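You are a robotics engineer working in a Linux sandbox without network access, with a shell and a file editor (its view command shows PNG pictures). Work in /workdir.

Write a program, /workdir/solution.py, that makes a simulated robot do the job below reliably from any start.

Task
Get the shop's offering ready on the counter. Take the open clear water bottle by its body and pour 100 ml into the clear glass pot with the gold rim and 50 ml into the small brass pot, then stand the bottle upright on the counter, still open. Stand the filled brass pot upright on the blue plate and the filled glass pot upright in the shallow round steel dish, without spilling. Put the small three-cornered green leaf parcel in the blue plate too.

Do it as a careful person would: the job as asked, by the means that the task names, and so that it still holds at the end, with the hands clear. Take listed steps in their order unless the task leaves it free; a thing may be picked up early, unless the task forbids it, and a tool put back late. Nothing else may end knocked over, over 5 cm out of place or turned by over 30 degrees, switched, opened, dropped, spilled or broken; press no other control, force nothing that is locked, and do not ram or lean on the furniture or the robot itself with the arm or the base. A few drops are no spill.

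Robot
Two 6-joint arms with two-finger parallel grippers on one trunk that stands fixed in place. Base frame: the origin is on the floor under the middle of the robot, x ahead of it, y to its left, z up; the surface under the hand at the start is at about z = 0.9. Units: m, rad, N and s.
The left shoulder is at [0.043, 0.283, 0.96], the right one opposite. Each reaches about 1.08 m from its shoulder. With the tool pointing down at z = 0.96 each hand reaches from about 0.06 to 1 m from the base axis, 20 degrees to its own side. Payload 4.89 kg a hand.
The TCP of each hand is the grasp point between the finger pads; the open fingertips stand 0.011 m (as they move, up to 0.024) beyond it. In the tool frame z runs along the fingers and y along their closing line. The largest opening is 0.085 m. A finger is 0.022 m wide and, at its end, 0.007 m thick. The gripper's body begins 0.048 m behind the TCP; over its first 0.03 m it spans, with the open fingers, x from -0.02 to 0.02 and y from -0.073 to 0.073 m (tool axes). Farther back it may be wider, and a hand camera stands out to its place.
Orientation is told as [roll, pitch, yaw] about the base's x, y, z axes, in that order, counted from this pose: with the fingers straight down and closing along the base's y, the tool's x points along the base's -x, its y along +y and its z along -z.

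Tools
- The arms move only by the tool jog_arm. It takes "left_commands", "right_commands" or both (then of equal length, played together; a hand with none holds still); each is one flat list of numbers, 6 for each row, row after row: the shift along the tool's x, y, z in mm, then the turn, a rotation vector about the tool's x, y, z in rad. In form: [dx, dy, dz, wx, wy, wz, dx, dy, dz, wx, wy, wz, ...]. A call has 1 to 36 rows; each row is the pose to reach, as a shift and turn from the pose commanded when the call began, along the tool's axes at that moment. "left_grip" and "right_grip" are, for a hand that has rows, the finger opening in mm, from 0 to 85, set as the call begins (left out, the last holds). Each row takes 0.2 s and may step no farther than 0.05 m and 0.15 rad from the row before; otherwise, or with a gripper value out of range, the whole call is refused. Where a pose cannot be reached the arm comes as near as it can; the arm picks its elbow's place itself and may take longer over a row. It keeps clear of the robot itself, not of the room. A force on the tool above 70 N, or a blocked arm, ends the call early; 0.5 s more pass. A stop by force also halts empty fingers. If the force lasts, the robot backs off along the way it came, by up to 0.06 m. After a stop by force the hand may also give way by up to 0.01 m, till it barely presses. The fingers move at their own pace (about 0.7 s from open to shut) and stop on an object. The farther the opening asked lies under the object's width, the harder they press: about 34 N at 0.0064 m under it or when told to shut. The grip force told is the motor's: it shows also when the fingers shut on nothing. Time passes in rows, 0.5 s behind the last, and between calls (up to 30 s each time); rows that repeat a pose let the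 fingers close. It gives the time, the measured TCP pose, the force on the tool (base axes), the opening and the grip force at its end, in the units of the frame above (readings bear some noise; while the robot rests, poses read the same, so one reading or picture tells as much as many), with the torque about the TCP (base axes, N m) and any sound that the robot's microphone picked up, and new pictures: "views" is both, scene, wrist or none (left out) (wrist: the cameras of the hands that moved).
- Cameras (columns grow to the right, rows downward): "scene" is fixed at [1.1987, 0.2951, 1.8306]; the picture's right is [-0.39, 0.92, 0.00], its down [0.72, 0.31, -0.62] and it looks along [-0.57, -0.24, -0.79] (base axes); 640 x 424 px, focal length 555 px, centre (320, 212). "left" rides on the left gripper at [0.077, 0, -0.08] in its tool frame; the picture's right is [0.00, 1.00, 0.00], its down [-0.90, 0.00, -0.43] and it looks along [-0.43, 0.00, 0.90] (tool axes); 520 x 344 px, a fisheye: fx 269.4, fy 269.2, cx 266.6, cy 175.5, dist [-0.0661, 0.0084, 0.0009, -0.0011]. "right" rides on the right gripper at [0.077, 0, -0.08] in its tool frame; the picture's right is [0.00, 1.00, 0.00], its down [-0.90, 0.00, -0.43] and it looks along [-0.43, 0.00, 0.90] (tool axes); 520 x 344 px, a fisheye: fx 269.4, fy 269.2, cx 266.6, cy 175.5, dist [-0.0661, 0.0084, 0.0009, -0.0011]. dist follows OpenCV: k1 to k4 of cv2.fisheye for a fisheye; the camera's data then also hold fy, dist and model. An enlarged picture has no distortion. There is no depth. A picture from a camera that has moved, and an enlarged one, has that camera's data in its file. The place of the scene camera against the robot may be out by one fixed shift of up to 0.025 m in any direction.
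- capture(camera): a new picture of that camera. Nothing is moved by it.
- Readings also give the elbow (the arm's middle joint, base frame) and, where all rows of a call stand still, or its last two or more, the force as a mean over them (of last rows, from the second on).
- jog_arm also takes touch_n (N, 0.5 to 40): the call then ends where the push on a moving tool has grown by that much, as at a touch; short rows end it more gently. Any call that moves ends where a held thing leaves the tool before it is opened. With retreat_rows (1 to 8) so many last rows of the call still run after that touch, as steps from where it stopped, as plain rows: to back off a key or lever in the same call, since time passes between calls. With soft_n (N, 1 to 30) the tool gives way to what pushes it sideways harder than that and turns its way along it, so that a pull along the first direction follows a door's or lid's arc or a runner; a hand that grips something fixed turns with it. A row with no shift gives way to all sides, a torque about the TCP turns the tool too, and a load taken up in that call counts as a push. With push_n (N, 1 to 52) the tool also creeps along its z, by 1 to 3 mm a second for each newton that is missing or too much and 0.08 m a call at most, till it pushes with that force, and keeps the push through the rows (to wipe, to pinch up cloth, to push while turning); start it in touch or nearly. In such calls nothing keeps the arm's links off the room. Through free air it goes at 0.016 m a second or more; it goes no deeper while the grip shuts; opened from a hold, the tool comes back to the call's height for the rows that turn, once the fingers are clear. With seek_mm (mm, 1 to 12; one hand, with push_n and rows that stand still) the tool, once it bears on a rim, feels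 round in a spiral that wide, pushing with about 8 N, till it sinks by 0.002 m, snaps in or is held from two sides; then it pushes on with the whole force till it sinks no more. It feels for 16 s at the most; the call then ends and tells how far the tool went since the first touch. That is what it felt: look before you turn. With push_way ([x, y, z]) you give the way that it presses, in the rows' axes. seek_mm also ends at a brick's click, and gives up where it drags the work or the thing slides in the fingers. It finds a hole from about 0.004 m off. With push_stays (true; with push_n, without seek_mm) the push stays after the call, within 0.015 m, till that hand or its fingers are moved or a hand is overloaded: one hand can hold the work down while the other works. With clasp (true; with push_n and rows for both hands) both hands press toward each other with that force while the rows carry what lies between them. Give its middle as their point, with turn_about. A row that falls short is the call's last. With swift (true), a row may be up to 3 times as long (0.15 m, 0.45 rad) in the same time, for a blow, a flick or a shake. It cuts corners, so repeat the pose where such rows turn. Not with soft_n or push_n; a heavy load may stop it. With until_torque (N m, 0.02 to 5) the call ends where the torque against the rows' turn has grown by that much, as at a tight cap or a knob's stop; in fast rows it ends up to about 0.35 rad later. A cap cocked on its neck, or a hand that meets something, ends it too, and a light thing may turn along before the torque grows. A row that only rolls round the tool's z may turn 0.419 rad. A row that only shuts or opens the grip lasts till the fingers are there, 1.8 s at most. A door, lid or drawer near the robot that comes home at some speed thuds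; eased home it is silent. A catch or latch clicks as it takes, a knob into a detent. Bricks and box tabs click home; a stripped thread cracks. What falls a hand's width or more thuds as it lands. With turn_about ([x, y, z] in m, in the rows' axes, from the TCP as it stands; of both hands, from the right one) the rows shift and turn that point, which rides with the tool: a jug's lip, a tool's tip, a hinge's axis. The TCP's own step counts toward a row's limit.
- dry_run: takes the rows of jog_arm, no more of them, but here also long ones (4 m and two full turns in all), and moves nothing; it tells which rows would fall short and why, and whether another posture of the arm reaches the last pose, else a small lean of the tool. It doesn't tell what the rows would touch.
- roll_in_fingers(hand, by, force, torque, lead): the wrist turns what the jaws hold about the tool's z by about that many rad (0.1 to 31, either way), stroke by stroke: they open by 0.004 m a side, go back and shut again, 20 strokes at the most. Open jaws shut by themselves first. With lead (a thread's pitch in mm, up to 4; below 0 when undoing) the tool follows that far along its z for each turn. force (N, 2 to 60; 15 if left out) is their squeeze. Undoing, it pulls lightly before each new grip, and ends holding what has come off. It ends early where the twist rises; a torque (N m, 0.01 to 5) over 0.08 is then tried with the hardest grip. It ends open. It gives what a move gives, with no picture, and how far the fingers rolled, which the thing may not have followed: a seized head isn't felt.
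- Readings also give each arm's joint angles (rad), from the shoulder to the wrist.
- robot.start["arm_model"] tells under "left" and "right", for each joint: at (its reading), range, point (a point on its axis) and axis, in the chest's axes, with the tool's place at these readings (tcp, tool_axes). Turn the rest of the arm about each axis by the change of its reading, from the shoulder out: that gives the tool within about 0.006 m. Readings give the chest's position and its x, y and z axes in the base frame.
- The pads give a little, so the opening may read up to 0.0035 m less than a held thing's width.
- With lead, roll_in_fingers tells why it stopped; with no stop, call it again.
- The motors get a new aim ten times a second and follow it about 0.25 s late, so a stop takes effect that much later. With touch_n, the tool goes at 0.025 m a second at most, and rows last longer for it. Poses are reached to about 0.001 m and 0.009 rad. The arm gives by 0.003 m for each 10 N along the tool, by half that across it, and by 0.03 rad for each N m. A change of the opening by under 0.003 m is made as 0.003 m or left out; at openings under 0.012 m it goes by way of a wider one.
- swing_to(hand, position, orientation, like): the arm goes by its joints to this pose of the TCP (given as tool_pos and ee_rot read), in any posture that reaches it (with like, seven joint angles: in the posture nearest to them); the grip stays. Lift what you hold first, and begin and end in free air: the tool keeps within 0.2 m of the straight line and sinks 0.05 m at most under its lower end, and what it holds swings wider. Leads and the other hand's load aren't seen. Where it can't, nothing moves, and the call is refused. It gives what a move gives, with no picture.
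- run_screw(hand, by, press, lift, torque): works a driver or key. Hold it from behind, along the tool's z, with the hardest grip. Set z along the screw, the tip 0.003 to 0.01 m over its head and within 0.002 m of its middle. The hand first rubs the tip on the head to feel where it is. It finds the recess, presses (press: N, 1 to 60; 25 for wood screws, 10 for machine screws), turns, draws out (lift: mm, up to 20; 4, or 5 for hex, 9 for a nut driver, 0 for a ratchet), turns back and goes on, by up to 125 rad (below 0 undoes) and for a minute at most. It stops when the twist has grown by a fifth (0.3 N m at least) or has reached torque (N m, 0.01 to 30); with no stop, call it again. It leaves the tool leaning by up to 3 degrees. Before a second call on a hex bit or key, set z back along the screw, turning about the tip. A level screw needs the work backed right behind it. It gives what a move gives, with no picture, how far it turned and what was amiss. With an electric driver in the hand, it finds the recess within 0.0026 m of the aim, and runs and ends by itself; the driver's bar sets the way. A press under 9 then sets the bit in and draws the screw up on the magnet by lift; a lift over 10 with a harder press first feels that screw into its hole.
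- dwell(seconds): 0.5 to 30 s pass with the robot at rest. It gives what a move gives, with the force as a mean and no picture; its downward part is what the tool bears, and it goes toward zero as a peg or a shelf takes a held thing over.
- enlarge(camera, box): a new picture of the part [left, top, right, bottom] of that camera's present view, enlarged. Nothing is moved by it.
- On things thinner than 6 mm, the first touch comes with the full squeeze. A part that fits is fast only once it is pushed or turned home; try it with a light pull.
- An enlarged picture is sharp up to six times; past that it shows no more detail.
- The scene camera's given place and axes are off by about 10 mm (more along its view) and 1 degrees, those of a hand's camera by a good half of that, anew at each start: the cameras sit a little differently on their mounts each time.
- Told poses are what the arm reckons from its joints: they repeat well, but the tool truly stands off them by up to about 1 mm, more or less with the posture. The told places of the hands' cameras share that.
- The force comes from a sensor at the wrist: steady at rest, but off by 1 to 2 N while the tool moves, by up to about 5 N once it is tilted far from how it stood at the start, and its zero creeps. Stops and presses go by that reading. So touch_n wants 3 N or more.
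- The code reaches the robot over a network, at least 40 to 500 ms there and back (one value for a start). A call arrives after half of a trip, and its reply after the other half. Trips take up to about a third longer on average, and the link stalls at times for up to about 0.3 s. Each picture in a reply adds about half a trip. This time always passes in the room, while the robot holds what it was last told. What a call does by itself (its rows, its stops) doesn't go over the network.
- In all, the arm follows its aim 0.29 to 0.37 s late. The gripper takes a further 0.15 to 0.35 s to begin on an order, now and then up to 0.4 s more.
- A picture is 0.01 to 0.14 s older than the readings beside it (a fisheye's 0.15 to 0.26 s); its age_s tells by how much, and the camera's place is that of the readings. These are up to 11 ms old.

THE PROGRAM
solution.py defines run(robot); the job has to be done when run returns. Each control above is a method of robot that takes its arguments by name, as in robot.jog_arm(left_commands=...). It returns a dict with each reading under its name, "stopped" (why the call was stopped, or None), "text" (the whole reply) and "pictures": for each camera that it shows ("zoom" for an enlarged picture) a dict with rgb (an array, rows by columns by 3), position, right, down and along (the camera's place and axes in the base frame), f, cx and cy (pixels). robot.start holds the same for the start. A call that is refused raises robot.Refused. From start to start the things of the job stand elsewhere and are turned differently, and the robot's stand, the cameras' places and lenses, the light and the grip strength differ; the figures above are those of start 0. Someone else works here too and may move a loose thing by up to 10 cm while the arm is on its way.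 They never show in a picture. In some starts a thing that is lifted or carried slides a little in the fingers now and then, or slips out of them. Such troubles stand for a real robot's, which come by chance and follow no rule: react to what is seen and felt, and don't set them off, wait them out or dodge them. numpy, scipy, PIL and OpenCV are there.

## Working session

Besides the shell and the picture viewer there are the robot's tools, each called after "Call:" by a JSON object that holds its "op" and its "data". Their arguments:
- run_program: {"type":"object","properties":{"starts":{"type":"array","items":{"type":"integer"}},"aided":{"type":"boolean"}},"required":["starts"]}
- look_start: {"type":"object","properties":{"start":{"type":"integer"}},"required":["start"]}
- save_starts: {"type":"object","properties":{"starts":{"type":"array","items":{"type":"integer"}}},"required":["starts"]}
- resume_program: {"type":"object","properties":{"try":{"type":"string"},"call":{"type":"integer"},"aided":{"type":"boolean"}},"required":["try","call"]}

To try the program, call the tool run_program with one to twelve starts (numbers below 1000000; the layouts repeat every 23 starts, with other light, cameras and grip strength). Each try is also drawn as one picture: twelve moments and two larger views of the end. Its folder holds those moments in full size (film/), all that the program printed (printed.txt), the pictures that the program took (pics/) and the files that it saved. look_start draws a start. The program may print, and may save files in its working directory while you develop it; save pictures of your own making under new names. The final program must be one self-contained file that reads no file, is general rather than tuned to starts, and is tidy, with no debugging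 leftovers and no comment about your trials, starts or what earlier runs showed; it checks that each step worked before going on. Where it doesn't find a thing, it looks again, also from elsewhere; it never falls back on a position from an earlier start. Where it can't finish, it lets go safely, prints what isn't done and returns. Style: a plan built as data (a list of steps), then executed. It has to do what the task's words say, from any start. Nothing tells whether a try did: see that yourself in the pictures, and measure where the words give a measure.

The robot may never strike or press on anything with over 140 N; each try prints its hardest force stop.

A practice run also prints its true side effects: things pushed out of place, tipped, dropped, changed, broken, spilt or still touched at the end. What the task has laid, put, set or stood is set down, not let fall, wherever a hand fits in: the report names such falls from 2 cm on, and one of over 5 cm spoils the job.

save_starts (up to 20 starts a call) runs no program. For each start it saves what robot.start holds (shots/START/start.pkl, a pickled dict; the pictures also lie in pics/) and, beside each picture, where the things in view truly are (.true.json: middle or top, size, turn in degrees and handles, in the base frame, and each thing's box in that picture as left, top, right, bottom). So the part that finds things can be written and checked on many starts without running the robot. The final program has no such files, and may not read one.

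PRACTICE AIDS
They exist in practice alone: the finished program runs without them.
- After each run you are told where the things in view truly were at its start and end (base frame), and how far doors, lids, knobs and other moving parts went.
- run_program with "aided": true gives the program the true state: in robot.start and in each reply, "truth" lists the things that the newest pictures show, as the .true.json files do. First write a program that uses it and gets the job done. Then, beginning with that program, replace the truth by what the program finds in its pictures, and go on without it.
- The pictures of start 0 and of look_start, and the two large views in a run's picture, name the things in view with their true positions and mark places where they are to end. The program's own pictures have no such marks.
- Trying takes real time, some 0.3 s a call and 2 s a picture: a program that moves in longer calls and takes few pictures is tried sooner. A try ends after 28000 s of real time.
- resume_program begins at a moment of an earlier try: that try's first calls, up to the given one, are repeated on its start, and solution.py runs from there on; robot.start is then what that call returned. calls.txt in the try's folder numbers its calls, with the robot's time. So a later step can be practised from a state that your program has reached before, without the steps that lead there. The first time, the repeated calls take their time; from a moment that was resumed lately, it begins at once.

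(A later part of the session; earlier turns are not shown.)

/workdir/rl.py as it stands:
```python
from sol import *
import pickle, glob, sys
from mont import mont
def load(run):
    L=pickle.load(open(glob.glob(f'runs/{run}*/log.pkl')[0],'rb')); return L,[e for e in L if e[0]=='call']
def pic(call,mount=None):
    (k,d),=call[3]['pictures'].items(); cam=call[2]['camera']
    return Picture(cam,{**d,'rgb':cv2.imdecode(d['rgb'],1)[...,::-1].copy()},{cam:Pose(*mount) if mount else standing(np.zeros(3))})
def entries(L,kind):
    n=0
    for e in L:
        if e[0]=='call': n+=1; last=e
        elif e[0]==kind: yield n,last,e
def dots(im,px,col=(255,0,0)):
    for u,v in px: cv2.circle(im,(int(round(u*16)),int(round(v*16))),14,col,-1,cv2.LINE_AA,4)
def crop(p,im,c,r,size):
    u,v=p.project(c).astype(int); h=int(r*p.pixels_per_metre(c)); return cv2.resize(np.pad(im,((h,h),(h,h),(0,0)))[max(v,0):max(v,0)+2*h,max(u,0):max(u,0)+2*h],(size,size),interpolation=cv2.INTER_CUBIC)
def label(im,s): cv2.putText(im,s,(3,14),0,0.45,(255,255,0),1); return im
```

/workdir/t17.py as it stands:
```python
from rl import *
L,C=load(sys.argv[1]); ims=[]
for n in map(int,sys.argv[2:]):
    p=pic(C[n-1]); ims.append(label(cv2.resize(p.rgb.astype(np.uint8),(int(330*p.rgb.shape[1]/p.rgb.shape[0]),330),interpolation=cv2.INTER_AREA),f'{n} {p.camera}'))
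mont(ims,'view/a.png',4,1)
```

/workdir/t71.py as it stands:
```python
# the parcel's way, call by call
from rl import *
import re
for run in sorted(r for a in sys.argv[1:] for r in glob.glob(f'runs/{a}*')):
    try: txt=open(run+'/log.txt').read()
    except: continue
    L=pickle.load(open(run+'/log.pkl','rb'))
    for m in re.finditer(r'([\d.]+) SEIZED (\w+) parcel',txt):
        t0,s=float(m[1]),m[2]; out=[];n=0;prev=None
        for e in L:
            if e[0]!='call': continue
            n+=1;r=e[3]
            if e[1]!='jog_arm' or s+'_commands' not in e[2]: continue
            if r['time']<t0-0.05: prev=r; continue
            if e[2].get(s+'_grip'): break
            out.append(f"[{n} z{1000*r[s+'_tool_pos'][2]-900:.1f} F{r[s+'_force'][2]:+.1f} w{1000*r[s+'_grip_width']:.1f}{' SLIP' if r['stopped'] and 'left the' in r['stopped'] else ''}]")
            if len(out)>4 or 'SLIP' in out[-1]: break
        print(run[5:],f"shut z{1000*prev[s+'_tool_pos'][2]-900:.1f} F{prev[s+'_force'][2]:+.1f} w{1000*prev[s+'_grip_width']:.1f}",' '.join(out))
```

Call:
{"op": "run_program", "data": {"starts": [1112,1117,1118,1119,1120,1121,1122,1123,1124,1125,1126,1127]}}

```text
start 1112: the program ran to its end; ended at 540 s after 347 calls; force stops 0; side effects: none; picture: runs/032_start1112/film.png
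truly, at the start (base frame, m): water bottle middle [0.51, -0.036, 1.041], turned 40.0 degrees; glass pot middle [0.48, -0.206, 0.934], turned -166.0 degrees; brass pot middle [0.671, 0.139, 0.93], turned 135.0 degrees; counter top top [0.773, 0.05, 0.9], turned -90.0 degrees; blue plate middle [0.544, 0.408, 0.913], turned 137.0 degrees; parts dish middle [0.611, -0.238, 0.911], turned 1.0 degrees; leaf parcel middle [0.468, 0.112, 0.91], turned -76.0 degrees
truly, at the end (base frame, m): water bottle middle [0.629, -0.062, 1.041], turned 27.0 degrees; glass pot middle [0.611, -0.238, 0.938], turned 178.0 degrees; brass pot middle [0.544, 0.445, 0.934], turned 165.0 degrees; counter top top [0.773, 0.05, 0.9], turned -90.0 degrees; blue plate middle [0.544, 0.408, 0.913], turned 137.0 degrees; parts dish middle [0.611, -0.238, 0.911], turned 1.0 degrees; leaf parcel middle [0.525, 0.369, 0.916], turned -43.0 degrees
truly, parts that move: small silver reel rotor turns from 0 (shut) to 360 (open) degrees: -0 at the start, -0 to -0 on the way, -0 at the end; small silver reel bail turns from 0 (shut) to 118 (open) degrees: -0 at the start, -0 to -0 on the way, -0 at the end; bronze reel bail turns from 0 (shut) to 118 (open) degrees: -0 at the start, -0 to -0 on the way, -0 at the end; large silver reel bail turns from 0 (shut) to 118 (open) degrees: -0 at the start, -0 to -0 on the way, -0 at the end; large silver reel rotor turns from 0 (shut) to 360 (open) degrees: 0 at the start, 0 to 0 on the way, 0 at the end; medium silver reel rotor turns from 0 (shut) to 360 (open) degrees: -0 at the start, -0 to -0 on the way, -0 at the end; medium silver reel crank turns from 0 (shut) to 360 (open) degrees: -0 at the start, -0 to -0 on the way, -0 at the end; medium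 silver reel bail turns from 0 (shut) to 118 (open) degrees: -0 at the start, -0 to -0 on the way, -0 at the end
Poured 102 ml into the glass pot
Poured 52 ml into the brass pot
The bottle holds 158 ml less than before
Done

start 1117: the program ran to its end; ended at 460 s after 337 calls; force stops 0; side effects: none; picture: runs/032_start1117/film.png
truly, at the start (base frame, m): water bottle middle [0.569, -0.066, 1.041], turned 10.0 degrees; glass pot middle [0.527, -0.198, 0.934], turned -20.0 degrees; brass pot middle [0.505, 0.201, 0.93], turned 6.0 degrees; counter top top [0.773, 0.05, 0.9], turned -90.0 degrees; blue plate middle [0.598, 0.418, 0.913], turned 100.0 degrees; parts dish middle [0.529, -0.375, 0.911], turned 70.0 degrees; leaf parcel middle [0.663, 0.051, 0.91], turned -166.0 degrees
truly, at the end (base frame, m): water bottle middle [0.677, -0.108, 1.041], turned 58.0 degrees; glass pot middle [0.53, -0.376, 0.938], turned -51.0 degrees; brass pot middle [0.58, 0.449, 0.934], turned 36.0 degrees; counter top top [0.773, 0.05, 0.9], turned -90.0 degrees; blue plate middle [0.598, 0.418, 0.913], turned 100.0 degrees; parts dish middle [0.529, -0.375, 0.911], turned 70.0 degrees; leaf parcel middle [0.598, 0.388, 0.917], turned -101.0 degrees
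truly, parts that move: small silver reel rotor turns from 0 (shut) to 360 (open) degrees: -0 at the start, -0 to -0 on the way, -0 at the end; small silver reel bail turns from 0 (shut) to 118 (open) degrees: -0 at the start, -0 to -0 on the way, -0 at the end; bronze reel bail turns from 0 (shut) to 118 (open) degrees: -0 at the start, -0 to -0 on the way, -0 at the end; large silver reel bail turns from 0 (shut) to 118 (open) degrees: -0 at the start, -0 to -0 on the way, -0 at the end; large silver reel rotor turns from 0 (shut) to 360 (open) degrees: 0 at the start, 0 to 0 on the way, 0 at the end; medium silver reel rotor turns from 0 (shut) to 360 (open) degrees: -0 at the start, -0 to -0 on the way, -0 at the end; medium silver reel bail turns from 0 (shut) to 118 (open) degrees: -0 at the start, -0 to -0 on the way, -0 at the end; small silver reel crank turns from 0 (shut) to 360 (open) degrees: -0 at the start, -0 to -0 on the way, -0 at the end
Poured 100 ml into the glass pot
Poured 48 ml into the brass pot
The bottle holds 145 ml less than before
Done

start 1118: the program ran to its end; ended at 463 s after 319 calls; force stops 0; side effects: none; picture: runs/032_start1118/film.png
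truly, at the start (base frame, m): water bottle middle [0.621, -0.094, 1.041], turned 78.0 degrees; glass pot middle [0.75, -0.307, 0.934], turned 8.0 degrees; brass pot middle [0.68, 0.075, 0.93], turned -27.0 degrees; counter top top [0.823, 0.05, 0.9], turned -90.0 degrees; blue plate middle [0.632, 0.391, 0.913], turned 25.0 degrees; parts dish middle [0.645, -0.503, 0.911], turned 175.0 degrees; leaf parcel middle [0.532, 0.147, 0.91], turned -9.0 degrees
truly, at the end (base frame, m): water bottle middle [0.627, -0.134, 1.041], turned 135.0 degrees; glass pot middle [0.644, -0.5, 0.938], turned -20.0 degrees; brass pot middle [0.632, 0.427, 0.934], turned 0.0 degrees; counter top top [0.823, 0.05, 0.9], turned -90.0 degrees; blue plate middle [0.632, 0.391, 0.913], turned 25.0 degrees; parts dish middle [0.645, -0.503, 0.911], turned 175.0 degrees; leaf parcel middle [0.615, 0.355, 0.914], turned -45.0 degrees
truly, parts that move: large silver reel bail turns from 0 (shut) to 118 (open) degrees: -0 at the start, -0 to -0 on the way, -0 at the end; large silver reel rotor turns from 0 (shut) to 360 (open) degrees: 0 at the start, 0 to 0 on the way, 0 at the end; medium silver reel rotor turns from 0 (shut) to 360 (open) degrees: -0 at the start, -0 to -0 on the way, -0 at the end; medium silver reel crank turns from 0 (shut) to 360 (open) degrees: -0 at the start, -0 to -0 on the way, -0 at the end; small silver reel rotor turns from 0 (shut) to 360 (open) degrees: -0 at the start, -0 to -0 on the way, -0 at the end; small silver reel crank turns from 0 (shut) to 360 (open) degrees: -0 at the start, -0 to -0 on the way, -0 at the end; small silver reel grip turns from 0 (shut) to 360 (open) degrees: 0 at the start, 0 to 0 on the way, 0 at the end; small silver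 reel bail turns from 0 (shut) to 118 (open) degrees: -0 at the start, -0 to -0 on the way, -0 at the end
Poured 102 ml into the glass pot
Poured 49 ml into the brass pot
The bottle holds 154 ml less than before
Done

start 1119: the program ran to its end; ended at 397 s after 323 calls; force stops 0; side effects: none; picture: runs/032_start1119/film.png
truly, at the start (base frame, m): water bottle middle [0.543, -0.081, 1.041], turned -126.0 degrees; glass pot middle [0.566, -0.234, 0.934], turned -127.0 degrees; brass pot middle [0.538, 0.045, 0.93], turned 117.0 degrees; counter top top [0.773, 0.001, 0.9], turned -90.0 degrees; blue plate middle [0.552, 0.528, 0.913], turned 46.0 degrees; parts dish middle [0.478, -0.506, 0.911], turned -2.0 degrees; leaf parcel middle [0.576, 0.258, 0.91], turned 144.0 degrees
truly, at the end (base frame, m): water bottle middle [0.677, -0.036, 1.041], turned -137.0 degrees; glass pot middle [0.478, -0.506, 0.938], turned -157.0 degrees; brass pot middle [0.552, 0.565, 0.934], turned 172.0 degrees; counter top top [0.773, 0.001, 0.9], turned -90.0 degrees; blue plate middle [0.552, 0.528, 0.913], turned 46.0 degrees; parts dish middle [0.478, -0.506, 0.911], turned -2.0 degrees; leaf parcel middle [0.555, 0.513, 0.914], turned -122.0 degrees
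truly, parts that move: bronze reel bail turns from 0 (shut) to 118 (open) degrees: -0 at the start, -0 to -0 on the way, -0 at the end; bronze reel rotor turns from 0 (shut) to 360 (open) degrees: -0 at the start, -0 to -0 on the way, -0 at the end; small silver reel bail turns from 0 (shut) to 118 (open) degrees: -0 at the start, -0 to -0 on the way, -0 at the end; small silver reel rotor turns from 0 (shut) to 360 (open) degrees: -0 at the start, -0 to -0 on the way, -0 at the end; large silver reel bail turns from 0 (shut) to 118 (open) degrees: -0 at the start, -0 to -0 on the way, -0 at the end; medium silver reel rotor turns from 0 (shut) to 360 (open) degrees: -0 at the start, -0 to -0 on the way, -0 at the end; large silver reel rotor turns from 0 (shut) to 360 (open) degrees: 0 at the start, 0 to 0 on the way, 0 at the end; medium silver reel bail turns from 0 (shut) to 118 (open) degrees: -0 at the start, -0 to -0 on the way, -0 at the end
Poured 101 ml into the glass pot
Poured 47 ml into the brass pot
The bottle holds 146 ml less than before
Done

start 1120: the program ran to its end; ended at 490 s after 362 calls; force stops 0; side effects: leaf parcel was let fall 4 cm into its place; picture: runs/032_start1120/film.png
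truly, at the start (base frame, m): water bottle middle [0.507, 0.034, 1.041], turned 157.0 degrees; glass pot middle [0.574, -0.212, 0.934], turned 167.0 degrees; brass pot middle [0.708, 0.154, 0.93], turned -168.0 degrees; counter top top [0.773, 0.1, 0.9], turned -90.0 degrees; blue plate middle [0.575, 0.592, 0.913], turned -92.0 degrees; parts dish middle [0.526, -0.438, 0.911], turned 60.0 degrees; leaf parcel middle [0.582, 0.179, 0.91], turned -152.0 degrees
truly, at the end (base frame, m): water bottle middle [0.532, -0.011, 1.041], turned -162.0 degrees; glass pot middle [0.524, -0.439, 0.938], turned 154.0 degrees; brass pot middle [0.575, 0.627, 0.934], turned -104.0 degrees; counter top top [0.773, 0.1, 0.9], turned -90.0 degrees; blue plate middle [0.575, 0.592, 0.913], turned -92.0 degrees; parts dish middle [0.526, -0.438, 0.911], turned 60.0 degrees; leaf parcel middle [0.583, 0.543, 0.919], turned -124.0 degrees
truly, parts that move: small silver reel rotor turns from 0 (shut) to 360 (open) degrees: -0 at the start, -0 to -0 on the way, -0 at the end; small silver reel bail turns from 0 (shut) to 118 (open) degrees: -0 at the start, -0 to -0 on the way, -0 at the end; large silver reel bail turns from 0 (shut) to 118 (open) degrees: -0 at the start, -0 to -0 on the way, -0 at the end; large silver reel rotor turns from 0 (shut) to 360 (open) degrees: 0 at the start, 0 to 0 on the way, 0 at the end; medium silver reel rotor turns from 0 (shut) to 360 (open) degrees: -0 at the start, -0 to -0 on the way, -0 at the end; medium silver reel bail turns from 0 (shut) to 118 (open) degrees: -0 at the start, -0 to -0 on the way, -0 at the end; medium silver reel crank turns from 0 (shut) to 360 (open) degrees: -0 at the start, -0 to -0 on the way, -0 at the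 end; bronze reel rotor turns from 0 (shut) to 360 (open) degrees: -0 at the start, -0 to -0 on the way, -0 at the end
Poured 99 ml into the glass pot
Poured 48 ml into the brass pot
The bottle holds 153 ml less than before
put the parcel in the plate: the parcel has slipped out of the fingers
put the parcel in the plate: the parcel has slipped out of the fingers
Done

start 1121: the program ran to its end; ended at 378 s after 345 calls; force stops 0; side effects: leaf parcel was let fall 4 cm into its place; picture: runs/032_start1121/film.png
truly, at the start (base frame, m): water bottle middle [0.637, -0.034, 1.041], turned -131.0 degrees; glass pot middle [0.606, -0.235, 0.934], turned 148.0 degrees; brass pot middle [0.656, 0.204, 0.93], turned 61.0 degrees; counter top top [0.873, 0.051, 0.9], turned -90.0 degrees; blue plate middle [0.626, 0.433, 0.913], turned -173.0 degrees; parts dish middle [0.681, -0.438, 0.911], turned -125.0 degrees; leaf parcel middle [0.78, 0.203, 0.91], turned -179.0 degrees
truly, at the end (base frame, m): water bottle middle [0.604, -0.015, 1.041], turned -102.0 degrees; glass pot middle [0.68, -0.437, 0.938], turned 131.0 degrees; brass pot middle [0.608, 0.465, 0.934], turned 77.0 degrees; counter top top [0.873, 0.051, 0.9], turned -90.0 degrees; blue plate middle [0.626, 0.433, 0.913], turned -173.0 degrees; parts dish middle [0.681, -0.438, 0.911], turned -125.0 degrees; leaf parcel middle [0.633, 0.427, 0.914], turned -124.0 degrees
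truly, parts that move: large silver reel bail turns from 0 (shut) to 118 (open) degrees: -0 at the start, -0 to -0 on the way, -0 at the end; large silver reel rotor turns from 0 (shut) to 360 (open) degrees: 0 at the start, 0 to 0 on the way, 0 at the end; small silver reel rotor turns from 0 (shut) to 360 (open) degrees: -0 at the start, -0 to -0 on the way, -0 at the end; small silver reel bail turns from 0 (shut) to 118 (open) degrees: -0 at the start, -0 to -0 on the way, -0 at the end; small silver reel crank turns from 0 (shut) to 360 (open) degrees: -0 at the start, -0 to -0 on the way, -0 at the end; bronze reel rotor turns from 0 (shut) to 360 (open) degrees: -0 at the start, -0 to -0 on the way, -0 at the end; bronze reel bail turns from 0 (shut) to 118 (open) degrees: -0 at the start, -0 to -0 on the way, -0 at the end; medium silver reel rotor turns from 0 (shut) to 360 (open) degrees: -0 at the start, -0 to -0 on the way, -0 at the end
pour 100 ml into the glass pot: the water level is not to be seen
Poured 101 ml into the glass pot
Poured 48 ml into the brass pot
The bottle holds 153 ml less than before
put the parcel in the plate: the parcel has slipped out of the fingers
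Done

start 1122: the program ran to its end; ended at 356 s after 308 calls; force stops 0; side effects: none; picture: runs/032_start1122/film.png
truly, at the start (base frame, m): water bottle middle [0.612, -0.145, 1.041], turned -27.0 degrees; glass pot middle [0.475, -0.238, 0.934], turned 12.0 degrees; brass pot middle [0.508, -0.012, 0.93], turned -83.0 degrees; counter top top [0.773, 0.001, 0.9], turned -90.0 degrees; blue plate middle [0.518, 0.531, 0.913], turned -35.0 degrees; parts dish middle [0.583, -0.366, 0.911], turned -94.0 degrees; leaf parcel middle [0.672, 0.072, 0.91], turned 152.0 degrees
truly, at the end (base frame, m): water bottle middle [0.679, -0.16, 1.041], turned 1.0 degrees; glass pot middle [0.583, -0.366, 0.938], turned -20.0 degrees; brass pot middle [0.5, 0.563, 0.934], turned -24.0 degrees; counter top top [0.773, 0.001, 0.9], turned -90.0 degrees; blue plate middle [0.518, 0.531, 0.913], turned -35.0 degrees; parts dish middle [0.583, -0.366, 0.911], turned -94.0 degrees; leaf parcel middle [0.517, 0.504, 0.916], turned -102.0 degrees
truly, parts that move: bronze reel bail turns from 0 (shut) to 118 (open) degrees: -0 at the start, -0 to -0 on the way, -0 at the end; bronze reel rotor turns from 0 (shut) to 360 (open) degrees: -0 at the start, -0 to -0 on the way, -0 at the end; small silver reel bail turns from 0 (shut) to 118 (open) degrees: -0 at the start, -0 to -0 on the way, -0 at the end; large silver reel bail turns from 0 (shut) to 118 (open) degrees: -0 at the start, -0 to -0 on the way, -0 at the end; large silver reel rotor turns from 0 (shut) to 360 (open) degrees: 0 at the start, 0 to 0 on the way, 0 at the end; medium silver reel rotor turns from 0 (shut) to 360 (open) degrees: -0 at the start, -0 to -0 on the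 way, -0 at the end; small silver reel rotor turns from 0 (shut) to 360 (open) degrees: -0 at the start, -0 to -0 on the way, -0 at the end; small silver reel crank turns from 0 (shut) to 360 (open) degrees: -0 at the start, -0 to -0 on the way, -0 at the end
Poured 97 ml into the glass pot
Poured 54 ml into the brass pot
The bottle holds 147 ml less than before
Done

start 1123: the program ran to its end; ended at 438 s after 341 calls; force stops 0; side effects: none; picture: runs/032_start1123/film.png
truly, at the start (base frame, m): water bottle middle [0.693, 0.137, 1.041], turned 56.0 degrees; glass pot middle [0.732, -0.128, 0.934], turned -64.0 degrees; brass pot middle [0.778, 0.245, 0.93], turned 35.0 degrees; counter top top [0.823, 0.1, 0.9], turned -90.0 degrees; blue plate middle [0.609, 0.552, 0.913], turned 18.0 degrees; parts dish middle [0.527, -0.186, 0.911], turned -105.0 degrees; leaf parcel middle [0.551, 0.057, 0.91], turned -112.0 degrees; bottle cap middle [0.77, 0.0, 0.908], turned -90.0 degrees
truly, at the end (base frame, m): water bottle middle [0.746, 0.086, 1.041], turned 27.0 degrees; glass pot middle [0.527, -0.188, 0.938], turned -95.0 degrees; brass pot middle [0.608, 0.585, 0.934], turned 50.0 degrees; counter top top [0.823, 0.1, 0.9], turned -90.0 degrees; blue plate middle [0.609, 0.552, 0.913], turned 18.0 degrees; parts dish middle [0.527, -0.186, 0.911], turned -105.0 degrees; leaf parcel middle [0.593, 0.515, 0.914], turned -37.0 degrees
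truly, parts that move: medium silver reel rotor turns from 0 (shut) to 360 (open) degrees: -0 at the start, -0 to -0 on the way, -0 at the end; medium silver reel crank turns from 0 (shut) to 360 (open) degrees: -0 at the start, -0 to -0 on the way, -0 at the end; large silver reel bail turns from 0 (shut) to 118 (open) degrees: -0 at the start, -0 to -0 on the way, -0 at the end; medium silver reel bail turns from 0 (shut) to 118 (open) degrees: -0 at the start, -0 to -0 on the way, -0 at the end; large silver reel rotor turns from 0 (shut) to 360 (open) degrees: 0 at the start, 0 to 0 on the way, 0 at the end; small silver reel rotor turns from 0 (shut) to 360 (open) degrees: -0 at the start, -0 to -0 on the way, -0 at the end; small silver reel crank turns from 0 (shut) to 360 (open) degrees: -0 at the start, -0 to -0 on the way, -0 at the end; small silver reel bail turns from 0 (shut) to 118 (open) degrees: -0 at the start, -0 to -0 on the way, -0 at the end
Poured 101 ml into the glass pot
Poured 50 ml into the brass pot
The bottle holds 156 ml less than before
put the parcel in the plate: the fingers did not get the parcel
Done

start 1124: the program ran to its end; ended at 433 s after 326 calls; force stops 0; side effects: none; picture: runs/032_start1124/film.png
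truly, at the start (base frame, m): water bottle middle [0.525, 0.074, 1.041], turned -77.0 degrees; glass pot middle [0.615, -0.153, 0.934], turned 129.0 degrees; brass pot middle [0.711, 0.109, 0.93], turned 173.0 degrees; counter top top [0.773, 0.101, 0.9], turned -90.0 degrees; blue plate middle [0.56, 0.479, 0.913], turned -80.0 degrees; parts dish middle [0.546, -0.322, 0.911], turned -162.0 degrees; leaf parcel middle [0.585, 0.236, 0.91], turned -127.0 degrees; bottle cap middle [0.72, 0.0, 0.908], turned -90.0 degrees; small silver reel spool middle [0.872, 0.431, 0.962], turned -103.0 degrees; small silver reel rotor middle [0.873, 0.418, 0.946], turned to -0.0 degrees (shut 0.0, open 360.0); small silver reel middle [0.844, 0.414, 0.938], turned -103.0 degrees; torn tissue scrap middle [0.882, 0.271, 0.906], its own corners [[0.854, 0.258, 0.902], [0.889, 0.245, 0.9], [0.898, 0.276, 0.902], [0.879, 0.298, 0.9]], 64% lying open; small silver reel bail middle [0.891, 0.443, 0.959], turned to -0.0 degrees (shut 0.0, open 118.0)
truly, at the end (base frame, m): water bottle middle [0.534, 0.011, 1.041], turned -109.0 degrees; glass pot middle [0.546, -0.322, 0.938], turned 116.0 degrees; brass pot middle [0.558, 0.514, 0.934], turned -171.0 degrees; counter top top [0.773, 0.101, 0.9], turned -90.0 degrees; blue plate middle [0.56, 0.479, 0.913], turned -80.0 degrees; parts dish middle [0.546, -0.322, 0.911], turned -162.0 degrees; leaf parcel middle [0.562, 0.449, 0.917], turned -118.0 degrees
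truly, parts that move: small silver reel rotor turns from 0 (shut) to 360 (open) degrees: -0 at the start, -0 to -0 on the way, -0 at the end; small silver reel bail turns from 0 (shut) to 118 (open) degrees: -0 at the start, -0 to -0 on the way, -0 at the end; large silver reel bail turns from 0 (shut) to 118 (open) degrees: -0 at the start, -0 to -0 on the way, -0 at the end; medium silver reel rotor turns from 0 (shut) to 360 (open) degrees: -0 at the start, -0 to -0 on the way, -0 at the end; large silver reel rotor turns from 0 (shut) to 360 (open) degrees: 0 at the start, 0 to 0 on the way, 0 at the end; medium silver reel bail turns from 0 (shut) to 118 (open) degrees: -0 at the start, -0 to -0 on the way, -0 at the end; medium silver reel anti-reverse switch turns from -22 (shut) to 22 (open) degrees: -22 at the start, -22 to -22 on the way, -22 at the end; medium silver reel crank turns from 0 (shut) to 360 (open) degrees: -0 at the start, -0 to -0 on the way, -0 at the end
Poured 102 ml into the glass pot
Poured 51 ml into the brass pot
The bottle holds 150 ml less than before
Done

start 1125: the program ran to its end; ended at 400 s after 335 calls; force stops 0; side effects: none; picture: runs/032_start1125/film.png
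truly, at the start (base frame, m): water bottle middle [0.473, -0.132, 1.041], turned -66.0 degrees; glass pot middle [0.645, -0.174, 0.934], turned 128.0 degrees; brass pot middle [0.514, 0.014, 0.93], turned 99.0 degrees; counter top top [0.773, 0.05, 0.9], turned -90.0 degrees; blue plate middle [0.554, 0.427, 0.913], turned -138.0 degrees; parts dish middle [0.497, -0.446, 0.911], turned -3.0 degrees; leaf parcel middle [0.497, 0.174, 0.91], turned -50.0 degrees
truly, at the end (base frame, m): water bottle middle [0.672, 0.032, 1.041], turned -117.0 degrees; glass pot middle [0.497, -0.446, 0.938], turned 100.0 degrees; brass pot middle [0.555, 0.465, 0.934], turned 144.0 degrees; counter top top [0.773, 0.05, 0.9], turned -90.0 degrees; blue plate middle [0.554, 0.427, 0.913], turned -138.0 degrees; parts dish middle [0.497, -0.446, 0.911], turned -3.0 degrees; leaf parcel middle [0.536, 0.389, 0.915], turned -43.0 degrees
truly, parts that move: small silver reel rotor turns from 0 (shut) to 360 (open) degrees: -0 at the start, -0 to -0 on the way, -0 at the end; small silver reel bail turns from 0 (shut) to 118 (open) degrees: -0 at the start, -0 to -0 on the way, -0 at the end; bronze reel bail turns from 0 (shut) to 118 (open) degrees: -0 at the start, -0 to -0 on the way, -0 at the end; large silver reel bail turns from 0 (shut) to 118 (open) degrees: -0 at the start, -0 to -0 on the way, -0 at the end; medium silver reel bail turns from 0 (shut) to 118 (open) degrees: -0 at the start, -0 to -0 on the way, -0 at the end; medium silver reel rotor turns from 0 (shut) to 360 (open) degrees: -0 at the start, -0 to -0 on the way, -0 at the end; large silver reel rotor turns from 0 (shut) to 360 (open) degrees: 0 at the start, 0 to 0 on the way, 0 at the end; small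 silver reel crank turns from 0 (shut) to 360 (open) degrees: -0 at the start, -0 to -0 on the way, -0 at the end
Poured 97 ml into the glass pot
Poured 53 ml into the brass pot
The bottle holds 155 ml less than before
Done

start 1126: the program ran to its end; ended at 417 s after 360 calls; force stops 0; side effects: none; picture: runs/032_start1126/film.png
truly, at the start (base frame, m): water bottle middle [0.655, -0.033, 1.041], turned 92.0 degrees; glass pot middle [0.74, -0.212, 0.934], turned 137.0 degrees; brass pot middle [0.688, 0.115, 0.93], turned 74.0 degrees; counter top top [0.823, 0.1, 0.9], turned -90.0 degrees; blue plate middle [0.582, 0.431, 0.913], turned 14.0 degrees; parts dish middle [0.664, -0.401, 0.911], turned 28.0 degrees; leaf parcel middle [0.554, 0.184, 0.91], turned -89.0 degrees
truly, at the end (base frame, m): water bottle middle [0.628, -0.061, 1.041], turned 119.0 degrees; glass pot middle [0.664, -0.402, 0.938], turned 123.0 degrees; brass pot middle [0.581, 0.467, 0.934], turned 103.0 degrees; counter top top [0.823, 0.1, 0.9], turned -90.0 degrees; blue plate middle [0.582, 0.431, 0.913], turned 14.0 degrees; parts dish middle [0.664, -0.401, 0.911], turned 28.0 degrees; leaf parcel middle [0.563, 0.391, 0.916], turned -44.0 degrees
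truly, parts that move: large silver reel bail turns from 0 (shut) to 118 (open) degrees: -0 at the start, -0 to -0 on the way, -0 at the end; large silver reel rotor turns from 0 (shut) to 360 (open) degrees: 0 at the start, 0 to 0 on the way, 0 at the end; small silver reel rotor turns from 0 (shut) to 360 (open) degrees: -0 at the start, -0 to -0 on the way, -0 at the end; small silver reel bail turns from 0 (shut) to 118 (open) degrees: -0 at the start, -0 to -0 on the way, -0 at the end; medium silver reel rotor turns from 0 (shut) to 360 (open) degrees: -0 at the start, -0 to -0 on the way, -0 at the end; medium silver reel crank turns from 0 (shut) to 360 (open) degrees: -0 at the start, -0 to -0 on the way, -0 at the end; small silver reel crank turns from 0 (shut) to 360 (open) degrees: -0 at the start, -0 to -0 on the way, -0 at the end; small silver reel grip turns from 0 (shut) to 360 (open) degrees: 0 at the start, 0 to 0 on the way, 0 at the end
Poured 99 ml into the glass pot
Poured 47 ml into the brass pot
The bottle holds 148 ml less than before
put the parcel in the plate: the parcel has slipped out of the fingers
put the parcel in the plate: the parcel has slipped out of the fingers
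Done

start 1127: the program ran to its end; ended at 368 s after 320 calls; force stops 0; side effects: none; picture: runs/032_start1127/film.png
truly, at the start (base frame, m): water bottle middle [0.647, 0.05, 1.041], turned -74.0 degrees; glass pot middle [0.683, -0.223, 0.934], turned 20.0 degrees; brass pot middle [0.74, 0.186, 0.93], turned 148.0 degrees; counter top top [0.823, 0.051, 0.9], turned -90.0 degrees; blue plate middle [0.714, 0.422, 0.913], turned -95.0 degrees; parts dish middle [0.668, -0.387, 0.911], turned -117.0 degrees; leaf parcel middle [0.533, 0.242, 0.91], turned 128.0 degrees; bottle cap middle [0.77, -0.05, 0.908], turned -90.0 degrees
truly, at the end (base frame, m): water bottle middle [0.651, -0.012, 1.041], turned -71.0 degrees; glass pot middle [0.667, -0.386, 0.938], turned 4.0 degrees; brass pot middle [0.733, 0.453, 0.934], turned 163.0 degrees; counter top top [0.823, 0.051, 0.9], turned -90.0 degrees; blue plate middle [0.714, 0.422, 0.913], turned -95.0 degrees; parts dish middle [0.668, -0.387, 0.911], turned -117.0 degrees; leaf parcel middle [0.702, 0.396, 0.916], turned -146.0 degrees
truly, parts that move: large silver reel bail turns from 0 (shut) to 118 (open) degrees: -0 at the start, -0 to -0 on the way, -0 at the end; large silver reel rotor turns from 0 (shut) to 360 (open) degrees: 0 at the start, 0 to 0 on the way, 0 at the end; medium silver reel rotor turns from 0 (shut) to 360 (open) degrees: -0 at the start, -0 to -0 on the way, -0 at the end; medium silver reel crank turns from 0 (shut) to 360 (open) degrees: -0 at the start, -0 to -0 on the way, -0 at the end; small silver reel rotor turns from 0 (shut) to 360 (open) degrees: -0 at the start, -0 to -0 on the way, -0 at the end; small silver reel crank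 turns from 0 (shut) to 360 (open) degrees: -0 at the start, -0 to -0 on the way, -0 at the end; small silver reel bail turns from 0 (shut) to 118 (open) degrees: -0 at the start, -0 to -0 on the way, -0 at the end; small silver reel grip turns from 0 (shut) to 360 (open) degrees: 0 at the start, 0 to 0 on the way, 0 at the end
Poured 101 ml into the glass pot
Poured 49 ml into the brass pot
The bottle holds 148 ml less than before
Done
```

```bash
cd /workdir; sed -i 's/len(out)>4/len(out)>5/' t71.py; python3 t71.py 032; grep -h "LANDED parcel" runs/032*/log.txt | awk '{print $5}' | tr '\n' ' '; for s in 1120 1121 1123 1126; do echo == $s; awk '/STEP put the parcel/{p=1} /STEP clear/{p=0} p' runs/032_start$s/log.txt | grep -v " see " | cut -c1-150; done
```

```text
032_start1112 shut z28.6 F+7.6 w39.8 [304 z41.1 F-1.1 w36.7] [309 z45.4 F-0.3 w36.7] [310 z34.8 F+0.9 w36.7] [314 z48.9 F+0.4 w36.7] [315 z43.9 F+0.1 w36.7]
032_start1117 shut z28.3 F+5.4 w40.0 [295 z41.9 F-0.6 w38.0] [301 z44.8 F-0.5 w38.0] [302 z31.5 F+1.6 w38.0] [305 z45.5 F+0.4 w38.0] [306 z42.7 F+0.1 w38.0]
032_start1118 shut z28.5 F+8.9 w40.0 [277 z40.9 F+0.0 w37.6] [281 z46.0 F+0.8 w37.6] [282 z33.0 F+1.3 w37.6] [287 z47.0 F+0.7 w37.6] [288 z43.1 F+1.7 w37.6]
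032_start1119 shut z28.2 F+7.7 w40.1 [283 z41.3 F+0.1 w38.4] [287 z45.1 F+1.2 w38.4] [288 z31.1 F+2.1 w38.4] [291 z48.6 F+8.8 w34.0] [292 z48.7 F+2.2 w34.0]
032_start1120 shut z28.2 F+7.4 w40.5 [295 z41.8 F+0.0 w38.3] [300 z45.1 F+0.3 w0.0 SLIP]
032_start1120 shut z28.8 F+7.1 w40.0 [324 z41.4 F-0.2 w38.1] [328 z45.1 F-0.1 w38.1] [329 z31.6 F+0.8 w38.1] [332 z75.1 F+0.0 w17.5 SLIP]
032_start1121 shut z29.6 F+8.4 w39.2 [306 z40.1 F-0.5 w36.8] [310 z45.8 F+0.5 w36.8] [311 z34.9 F+0.8 w36.8] [315 z77.4 F+0.2 w22.7 SLIP]
032_start1122 shut z28.9 F+7.4 w39.7 [269 z40.8 F-0.5 w38.0] [272 z45.2 F-0.5 w38.0] [273 z32.0 F+0.5 w38.0] [276 z46.1 F-0.1 w38.0] [277 z41.9 F-0.4 w38.0]
032_start1123 shut z29.7 F+7.9 w39.2 [297 z40.0 F-0.5 w36.7] [304 z44.6 F-0.4 w36.7] [305 z34.9 F+1.1 w36.7] [309 z48.6 F-0.1 w36.7] [310 z46.3 F+0.3 w36.7]
032_start1124 shut z28.7 F+9.1 w39.6 [280 z41.1 F-0.3 w38.1] [290 z45.0 F+0.7 w38.1] [291 z31.8 F+0.3 w38.1] [294 z45.9 F+0.1 w38.1] [295 z43.2 F+0.5 w37.7]
032_start1125 shut z28.0 F+7.0 w40.0 [293 z42.1 F+0.5 w38.0] [298 z44.7 F+1.1 w38.0] [299 z31.5 F+1.8 w38.0] [303 z45.5 F+0.6 w38.0] [304 z40.7 F+1.4 w38.0]
032_start1126 shut z28.2 F+7.3 w39.9 [280 z41.9 F-1.1 w37.2] [284 z44.8 F-1.0 w0.0 SLIP]
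032_start1126 shut z28.0 F+6.1 w39.9 [318 z42.2 F-1.0 w37.5] [322 z44.8 F-1.0 w37.5] [323 z32.6 F+0.5 w37.5] [328 z46.3 F-1.0 w37.5] [329 z42.2 F-0.3 w37.5]
032_start1127 shut z27.7 F+5.4 w40.1 [277 z42.0 F-1.4 w38.4] [281 z45.3 F-0.6 w38.4] [282 z30.4 F+0.6 w38.4] [286 z44.7 F+0.0 w38.4] [287 z41.7 F-0.2 w38.4]
-0.2 5.1 -3.5 7.2 -2.0 6.1 -3.9 13.6 -3.4 -0.1 -3.0 5.9 -0.1 7.4 -3.2 7.4 -3.5 5.2 -2.4 5.6 -4.6 7.3 == 1120
 379.9 STEP put the parcel in the plate
 379.9   route right [ 0.4  -0.42  1.3 ] (3, np.float64(1.3))
 389.0   route left [0.57 0.17 0.98] (3, np.float64(1.299))
 405.1   lower False [0.5745 0.1742 0.9244]
 409.1 SEIZED left parcel 0.0383 29.8
 409.1   route left [0.58 0.41 0.94] (3, np.float64(0.945))
 414.1 STOP stopped in row 9 (left hand): the held thing left the tool; the commanded pose is now the measured one
 415.9 PRINT put the parcel in the plate: the parcel has slipped out of the fingers
 420.2 UNSEEN parcel
 420.2 SEARCH ['parcel'] missing []
 429.2   route left [0.57 0.25 0.98] (3, np.float64(1.015))
 443.4   lower False [0.5718 0.2547 0.9252]
 448.2 SEIZED left parcel 0.0381 30.2
 448.2   route left [0.57 0.41 0.94] (3, np.float64(0.945))
 455.6   lower True [0.5731 0.4139 0.9316]
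 455.6 LANDED parcel slide -3.4
 455.6   route left [0.58 0.55 0.97] (3, np.float64(0.975))
 459.8 STOP stopped in row 11 (left hand): the held thing left the tool; the commanded pose is now the measured one
 461.6 PRINT put the parcel in the plate: the parcel has slipped out of the fingers
== 1121
 317.8 STEP put the parcel in the plate
 317.8   route right [ 0.4  -0.42  1.3 ] (3, np.float64(1.3))
 324.5   route left [0.77 0.21 0.98] (3, np.float64(1.3))
 339.5   lower False [0.7719 0.2047 0.9246]
 343.6 SEIZED left parcel 0.0368 39.7
 343.6   route left [0.72 0.29 0.94] (3, np.float64(0.945))
 352.2   lower True [0.7201 0.2851 0.9349]
 352.2 LANDED parcel slide -0.1
 352.2   route left [0.63 0.39 0.98] (3, np.float64(0.978))
 355.8 STOP stopped in row 11 (left hand): the held thing left the tool; the commanded pose is now the measured one
 357.4 PRINT put the parcel in the plate: the parcel has slipped out of the fingers
== 1123
 334.6 STEP put the parcel in the plate
 334.6   route right [ 0.4  -0.42  1.3 ] (3, np.float64(1.3))
 343.9   route left [0.55 0.05 0.98] (3, np.float64(1.3))
 360.8   lower False [0.5463 0.047  0.925 ]
 363.5 PRINT put the parcel in the plate: the fingers did not get the parcel
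 367.5 UNSEEN parcel
 367.5 SEARCH ['parcel'] missing []
 375.6   route left [ 0.54 -0.02  0.98] (3, np.float64(0.995))
 389.1   lower False [ 0.5377 -0.0176  0.9242]
 393.5 SEIZED left parcel 0.0367 38.4
 393.5   route left [0.59 0.37 0.94] (3, np.float64(0.945))
 404.8   lower True [0.5856 0.3748 0.9349]
 404.8 LANDED parcel slide -0.1
 404.8   route left [0.6  0.5  0.98] (3, np.float64(0.978))
 412.0   lower True [0.5958 0.5017 0.9463]
 412.0 LANDED parcel slide 7.4
== 1126
 298.5 STEP put the parcel in the plate
 298.5   route right [ 0.4  -0.42  1.3 ] (3, np.float64(1.3))
 305.9   route left [0.55 0.18 0.98] (3, np.float64(1.299))
 321.5   lower False [0.5531 0.1754 0.9255]
 325.6 SEIZED left parcel 0.0372 31.7
 325.6   route left [0.56 0.25 0.94] (3, np.float64(0.945))
 329.1 STOP stopped in row 9 (left hand): the held thing left the tool; the commanded pose is now the measured one
 330.7 PRINT put the parcel in the plate: the parcel has slipped out of the fingers
 338.3   route left [0.54 0.19 0.98] (3, np.float64(1.015))
 351.1   lower False [0.5453 0.1924 0.9251]
 355.3 STOP stopped in row 4 (left hand): the held thing left the tool; the commanded pose is now the measured one
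 356.9 PRINT put the parcel in the plate: the parcel has slipped out of the fingers
 364.3   route left [0.55 0.19 0.98] (3, np.float64(1.013))
 376.5   lower False [0.5531 0.1928 0.9248]
 380.6 SEIZED left parcel 0.0375 32.7
 380.6   route left [0.56 0.25 0.94] (3, np.float64(0.945))
 387.3   lower True [0.5596 0.2546 0.9326]
 387.3 LANDED parcel slide -2.4
 387.3   route left [0.57 0.38 0.98] (3, np.float64(0.976))
 394.2   lower True [0.5685 0.3832 0.9422]
 394.2 LANDED parcel slide 5.6
```

```bash
cd /workdir; awk '/STEP put the parcel/{p=1} p' runs/032_start1119/log.txt | cut -c1-150 | head -40; echo; awk '/STEP pour 100/{p=1} /SEIZED/{p=0} p' runs/032_start1121/log.txt | cut -c1-170; python3 t17.py 032_start1119 289 293 294 297 298
```

```text
 317.9 STEP put the parcel in the plate
 317.9   see parcel left q0.78 [0 0 0]  #256
 317.9   see parcel scene q0.96 [0 0 0]  #257
 317.9   see plate left q1.00 [0 0 0]  #258
 317.9   see plate scene q0.96 [0 0 0]  #259
 317.9   route right [ 0.4  -0.42  1.3 ] (3, np.float64(1.3))
 325.6   route left [0.57 0.26 0.98] (3, np.float64(1.3))
 331.9   see parcel left q0.01 [-9  2  0] REJECT #265
 331.9   see parcel right q0.00 [ 6 -5  0] REJECT #266
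 331.9   see parcel scene q0.00 [ 6 -5  0] REJECT #267
 331.9 UNSEEN parcel
 331.9   see parcel left q0.78 [0 6 0]  #271
 331.9   see parcel right q1.00 [1 3 0]  #272
 331.9   see parcel scene q0.99 [2 5 0]  #273
 331.9 SEARCH ['parcel'] missing []
 331.9 MOVED parcel [0.642 0.204 0.9  ]
 338.2   route left [0.64 0.2  0.98] (3, np.float64(0.98))
 341.8   see parcel left q0.68 [1 0 0]  #278
 341.8   see parcel right q1.00 [ 0 -1  0]  #279
 350.8   lower False [0.642  0.2037 0.9245]
 354.7 SEIZED left parcel 0.0384 32.6
 354.7   see plate scene q0.96 [0 0 0]  #284
 354.7   see brass pot scene q0.62 [0 1 0]  #285
 354.7   route left [0.6  0.36 0.94] (3, np.float64(0.945))
 365.4   lower True [0.5997 0.358  0.9311]
 365.4 LANDED parcel slide -3.9
 365.4   see plate scene q0.96 [0 0 0]  #289
 365.4   route left [0.55 0.49 0.97] (3, np.float64(0.974))
 371.7   lower True [0.5536 0.4891 0.9487]
 371.7 LANDED parcel slide 13.6
 371.7   see plate left q0.69 [0 1 0]  #293
 371.7   see plate scene q0.83 [0 0 0]  #294
 376.2   see parcel left q0.92 [-2 17  0]  #297
 376.2   see parcel scene q0.73 [-2 16  0]  #298
 376.2   see plate left q0.81 [0 0 0]  #299
 376.2   see plate scene q0.79 [0 0 0]  #300
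 376.2 STEP clear the hands and check the offering
 376.2   route left [0.4  0.42 1.3 ] (3, np.float64(1.3))
 383.3   see brass pot left q0.77 [1 0 0]  #304
 383.3   see brass pot scene q0.81 [0 0 0]  #305

  26.1 STEP pour 100 ml into the glass pot
  26.1   see bottle right q0.99 [0 1 0]  #55
  26.1   see bottle scene q0.99 [0 0 0]  #56
  26.1   level right q0.69 [-1.00e+00  1.00e-01  1.79e+02] 598.1 az-95 #57
  26.1   level left q0.51 [  6.5   0.6 206.6] 690.5 az96 #58
  26.1   level scene q0.80 [  0.    0.  179.2] 598.8 az-15 #59
  26.1 VOLUME None
  26.1   route right [ 0.48 -0.13  1.24] (3, np.float64(1.29))
  38.8   level right q0.63 [ -0.5   0.9 177.6] 593.4 az-150 #62
  38.8   level left q0.51 [  6.5   0.6 206.6] 690.5 az96 #63
  38.8   level scene q0.80 [  0.    0.  179.2] 598.8 az-15 #64
  38.8 VOLUME None
  38.8 PRINT pour 100 ml into the glass pot: the water level is not to be seen
  38.8   see bottle right q0.90 [-2  0  0]  #65
  38.8   see bottle scene q0.99 [0 0 0]  #66
  38.8   level right q0.63 [ -0.5   0.9 177.8] 594.1 az-150 #67
  38.8   level left q0.50 [  6.5   0.6 206.8] 691.1 az96 #68
  38.8   level scene q0.80 [-1.000e-01 -5.000e-01  1.792e+02] 598.8 az-15 #69
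  38.8 VOLUME None
  38.8   route right [ 0.48 -0.19  1.2 ] (3, np.float64(1.243))
  45.3   level right q0.64 [ -0.4   0.4 178. ] 594.7 az-135 #72
  45.3   level left q0.57 [-1.000e+00 -1.000e-01  1.784e+02] 596.1 az96 #73
  45.3   level scene q0.80 [-1.000e-01 -5.000e-01  1.792e+02] 598.8 az-15 #74
  45.3 VOLUME (595.8, 0.53)
  45.3   route left [0.4  0.42 1.3 ] (3, np.float64(1.3))
  53.7   route right [ 0.56 -0.08  1.01] (3, np.float64(1.203))
  56.5   see bottle left q0.64 [-1  1  0]  #80
  56.5   see bottle scene q1.00 [0 0 0]  #81
```

View /workdir/view/a.png

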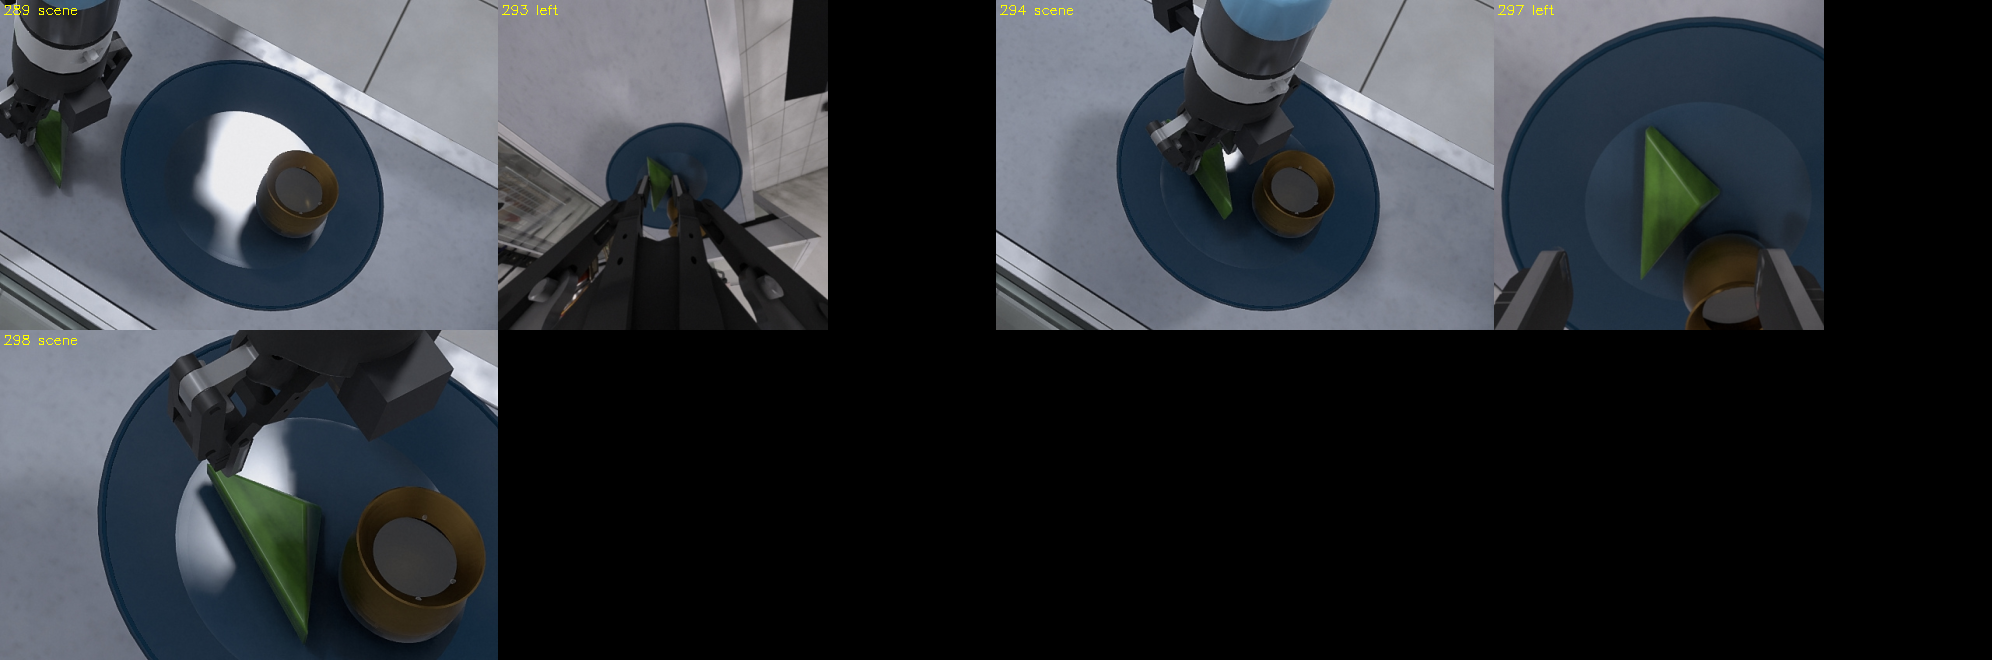

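```bash
cd /workdir; grep -h -B3 "VOLUME None" runs/02[6-9]*/log.txt runs/03[12]*/log.txt | cut -c1-120 | head -80; grep -h "VOLUME" runs/02[6-9]*/log.txt runs/03[12]*/log.txt | wc -l; grep -h "PRINT" runs/02[6-9]*/log.txt runs/03[12]*/log.txt | cut -c8- | grep -v "Poured\|bottle holds\|Done" | sed 's/^ *//' | sort | uniq -c | sort -rn
```

```text
  26.1   level right q0.69 [-1.00e+00  1.00e-01  1.79e+02] 598.1 az-95 #57
  26.1   level left q0.51 [  6.5   0.6 206.6] 690.5 az96 #58
  26.1   level scene q0.80 [  0.    0.  179.2] 598.8 az-15 #59
  26.1 VOLUME None
--
  38.8   level right q0.63 [ -0.5   0.9 177.6] 593.4 az-150 #62
  38.8   level left q0.51 [  6.5   0.6 206.6] 690.5 az96 #63
  38.8   level scene q0.80 [  0.    0.  179.2] 598.8 az-15 #64
  38.8 VOLUME None
--
  38.8   level right q0.63 [ -0.5   0.9 177.8] 594.1 az-150 #67
  38.8   level left q0.50 [  6.5   0.6 206.8] 691.1 az96 #68
  38.8   level scene q0.80 [-1.000e-01 -5.000e-01  1.792e+02] 598.8 az-15 #69
  38.8 VOLUME None
607
      9 PRINT put the parcel in the plate: the parcel has slipped out of the fingers
      8 PRINT stand the glass pot in the dish: the glass pot is not to be found
      2 PRINT put the parcel in the plate: the fingers did not get the parcel
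      1 PRINT stand the glass pot in the dish: the glass pot has slipped out of the fingers
      1 PRINT put the parcel in the plate: the plate is not to be found
      1 PRINT put the parcel in the plate: the fingers met something above the parcel
      1 PRINT pour 100 ml into the glass pot: the water level is not to be seen
      1 PRINT Not done: stand the glass pot in the dish; put the parcel in the plate; clear the hands and check the offering
```

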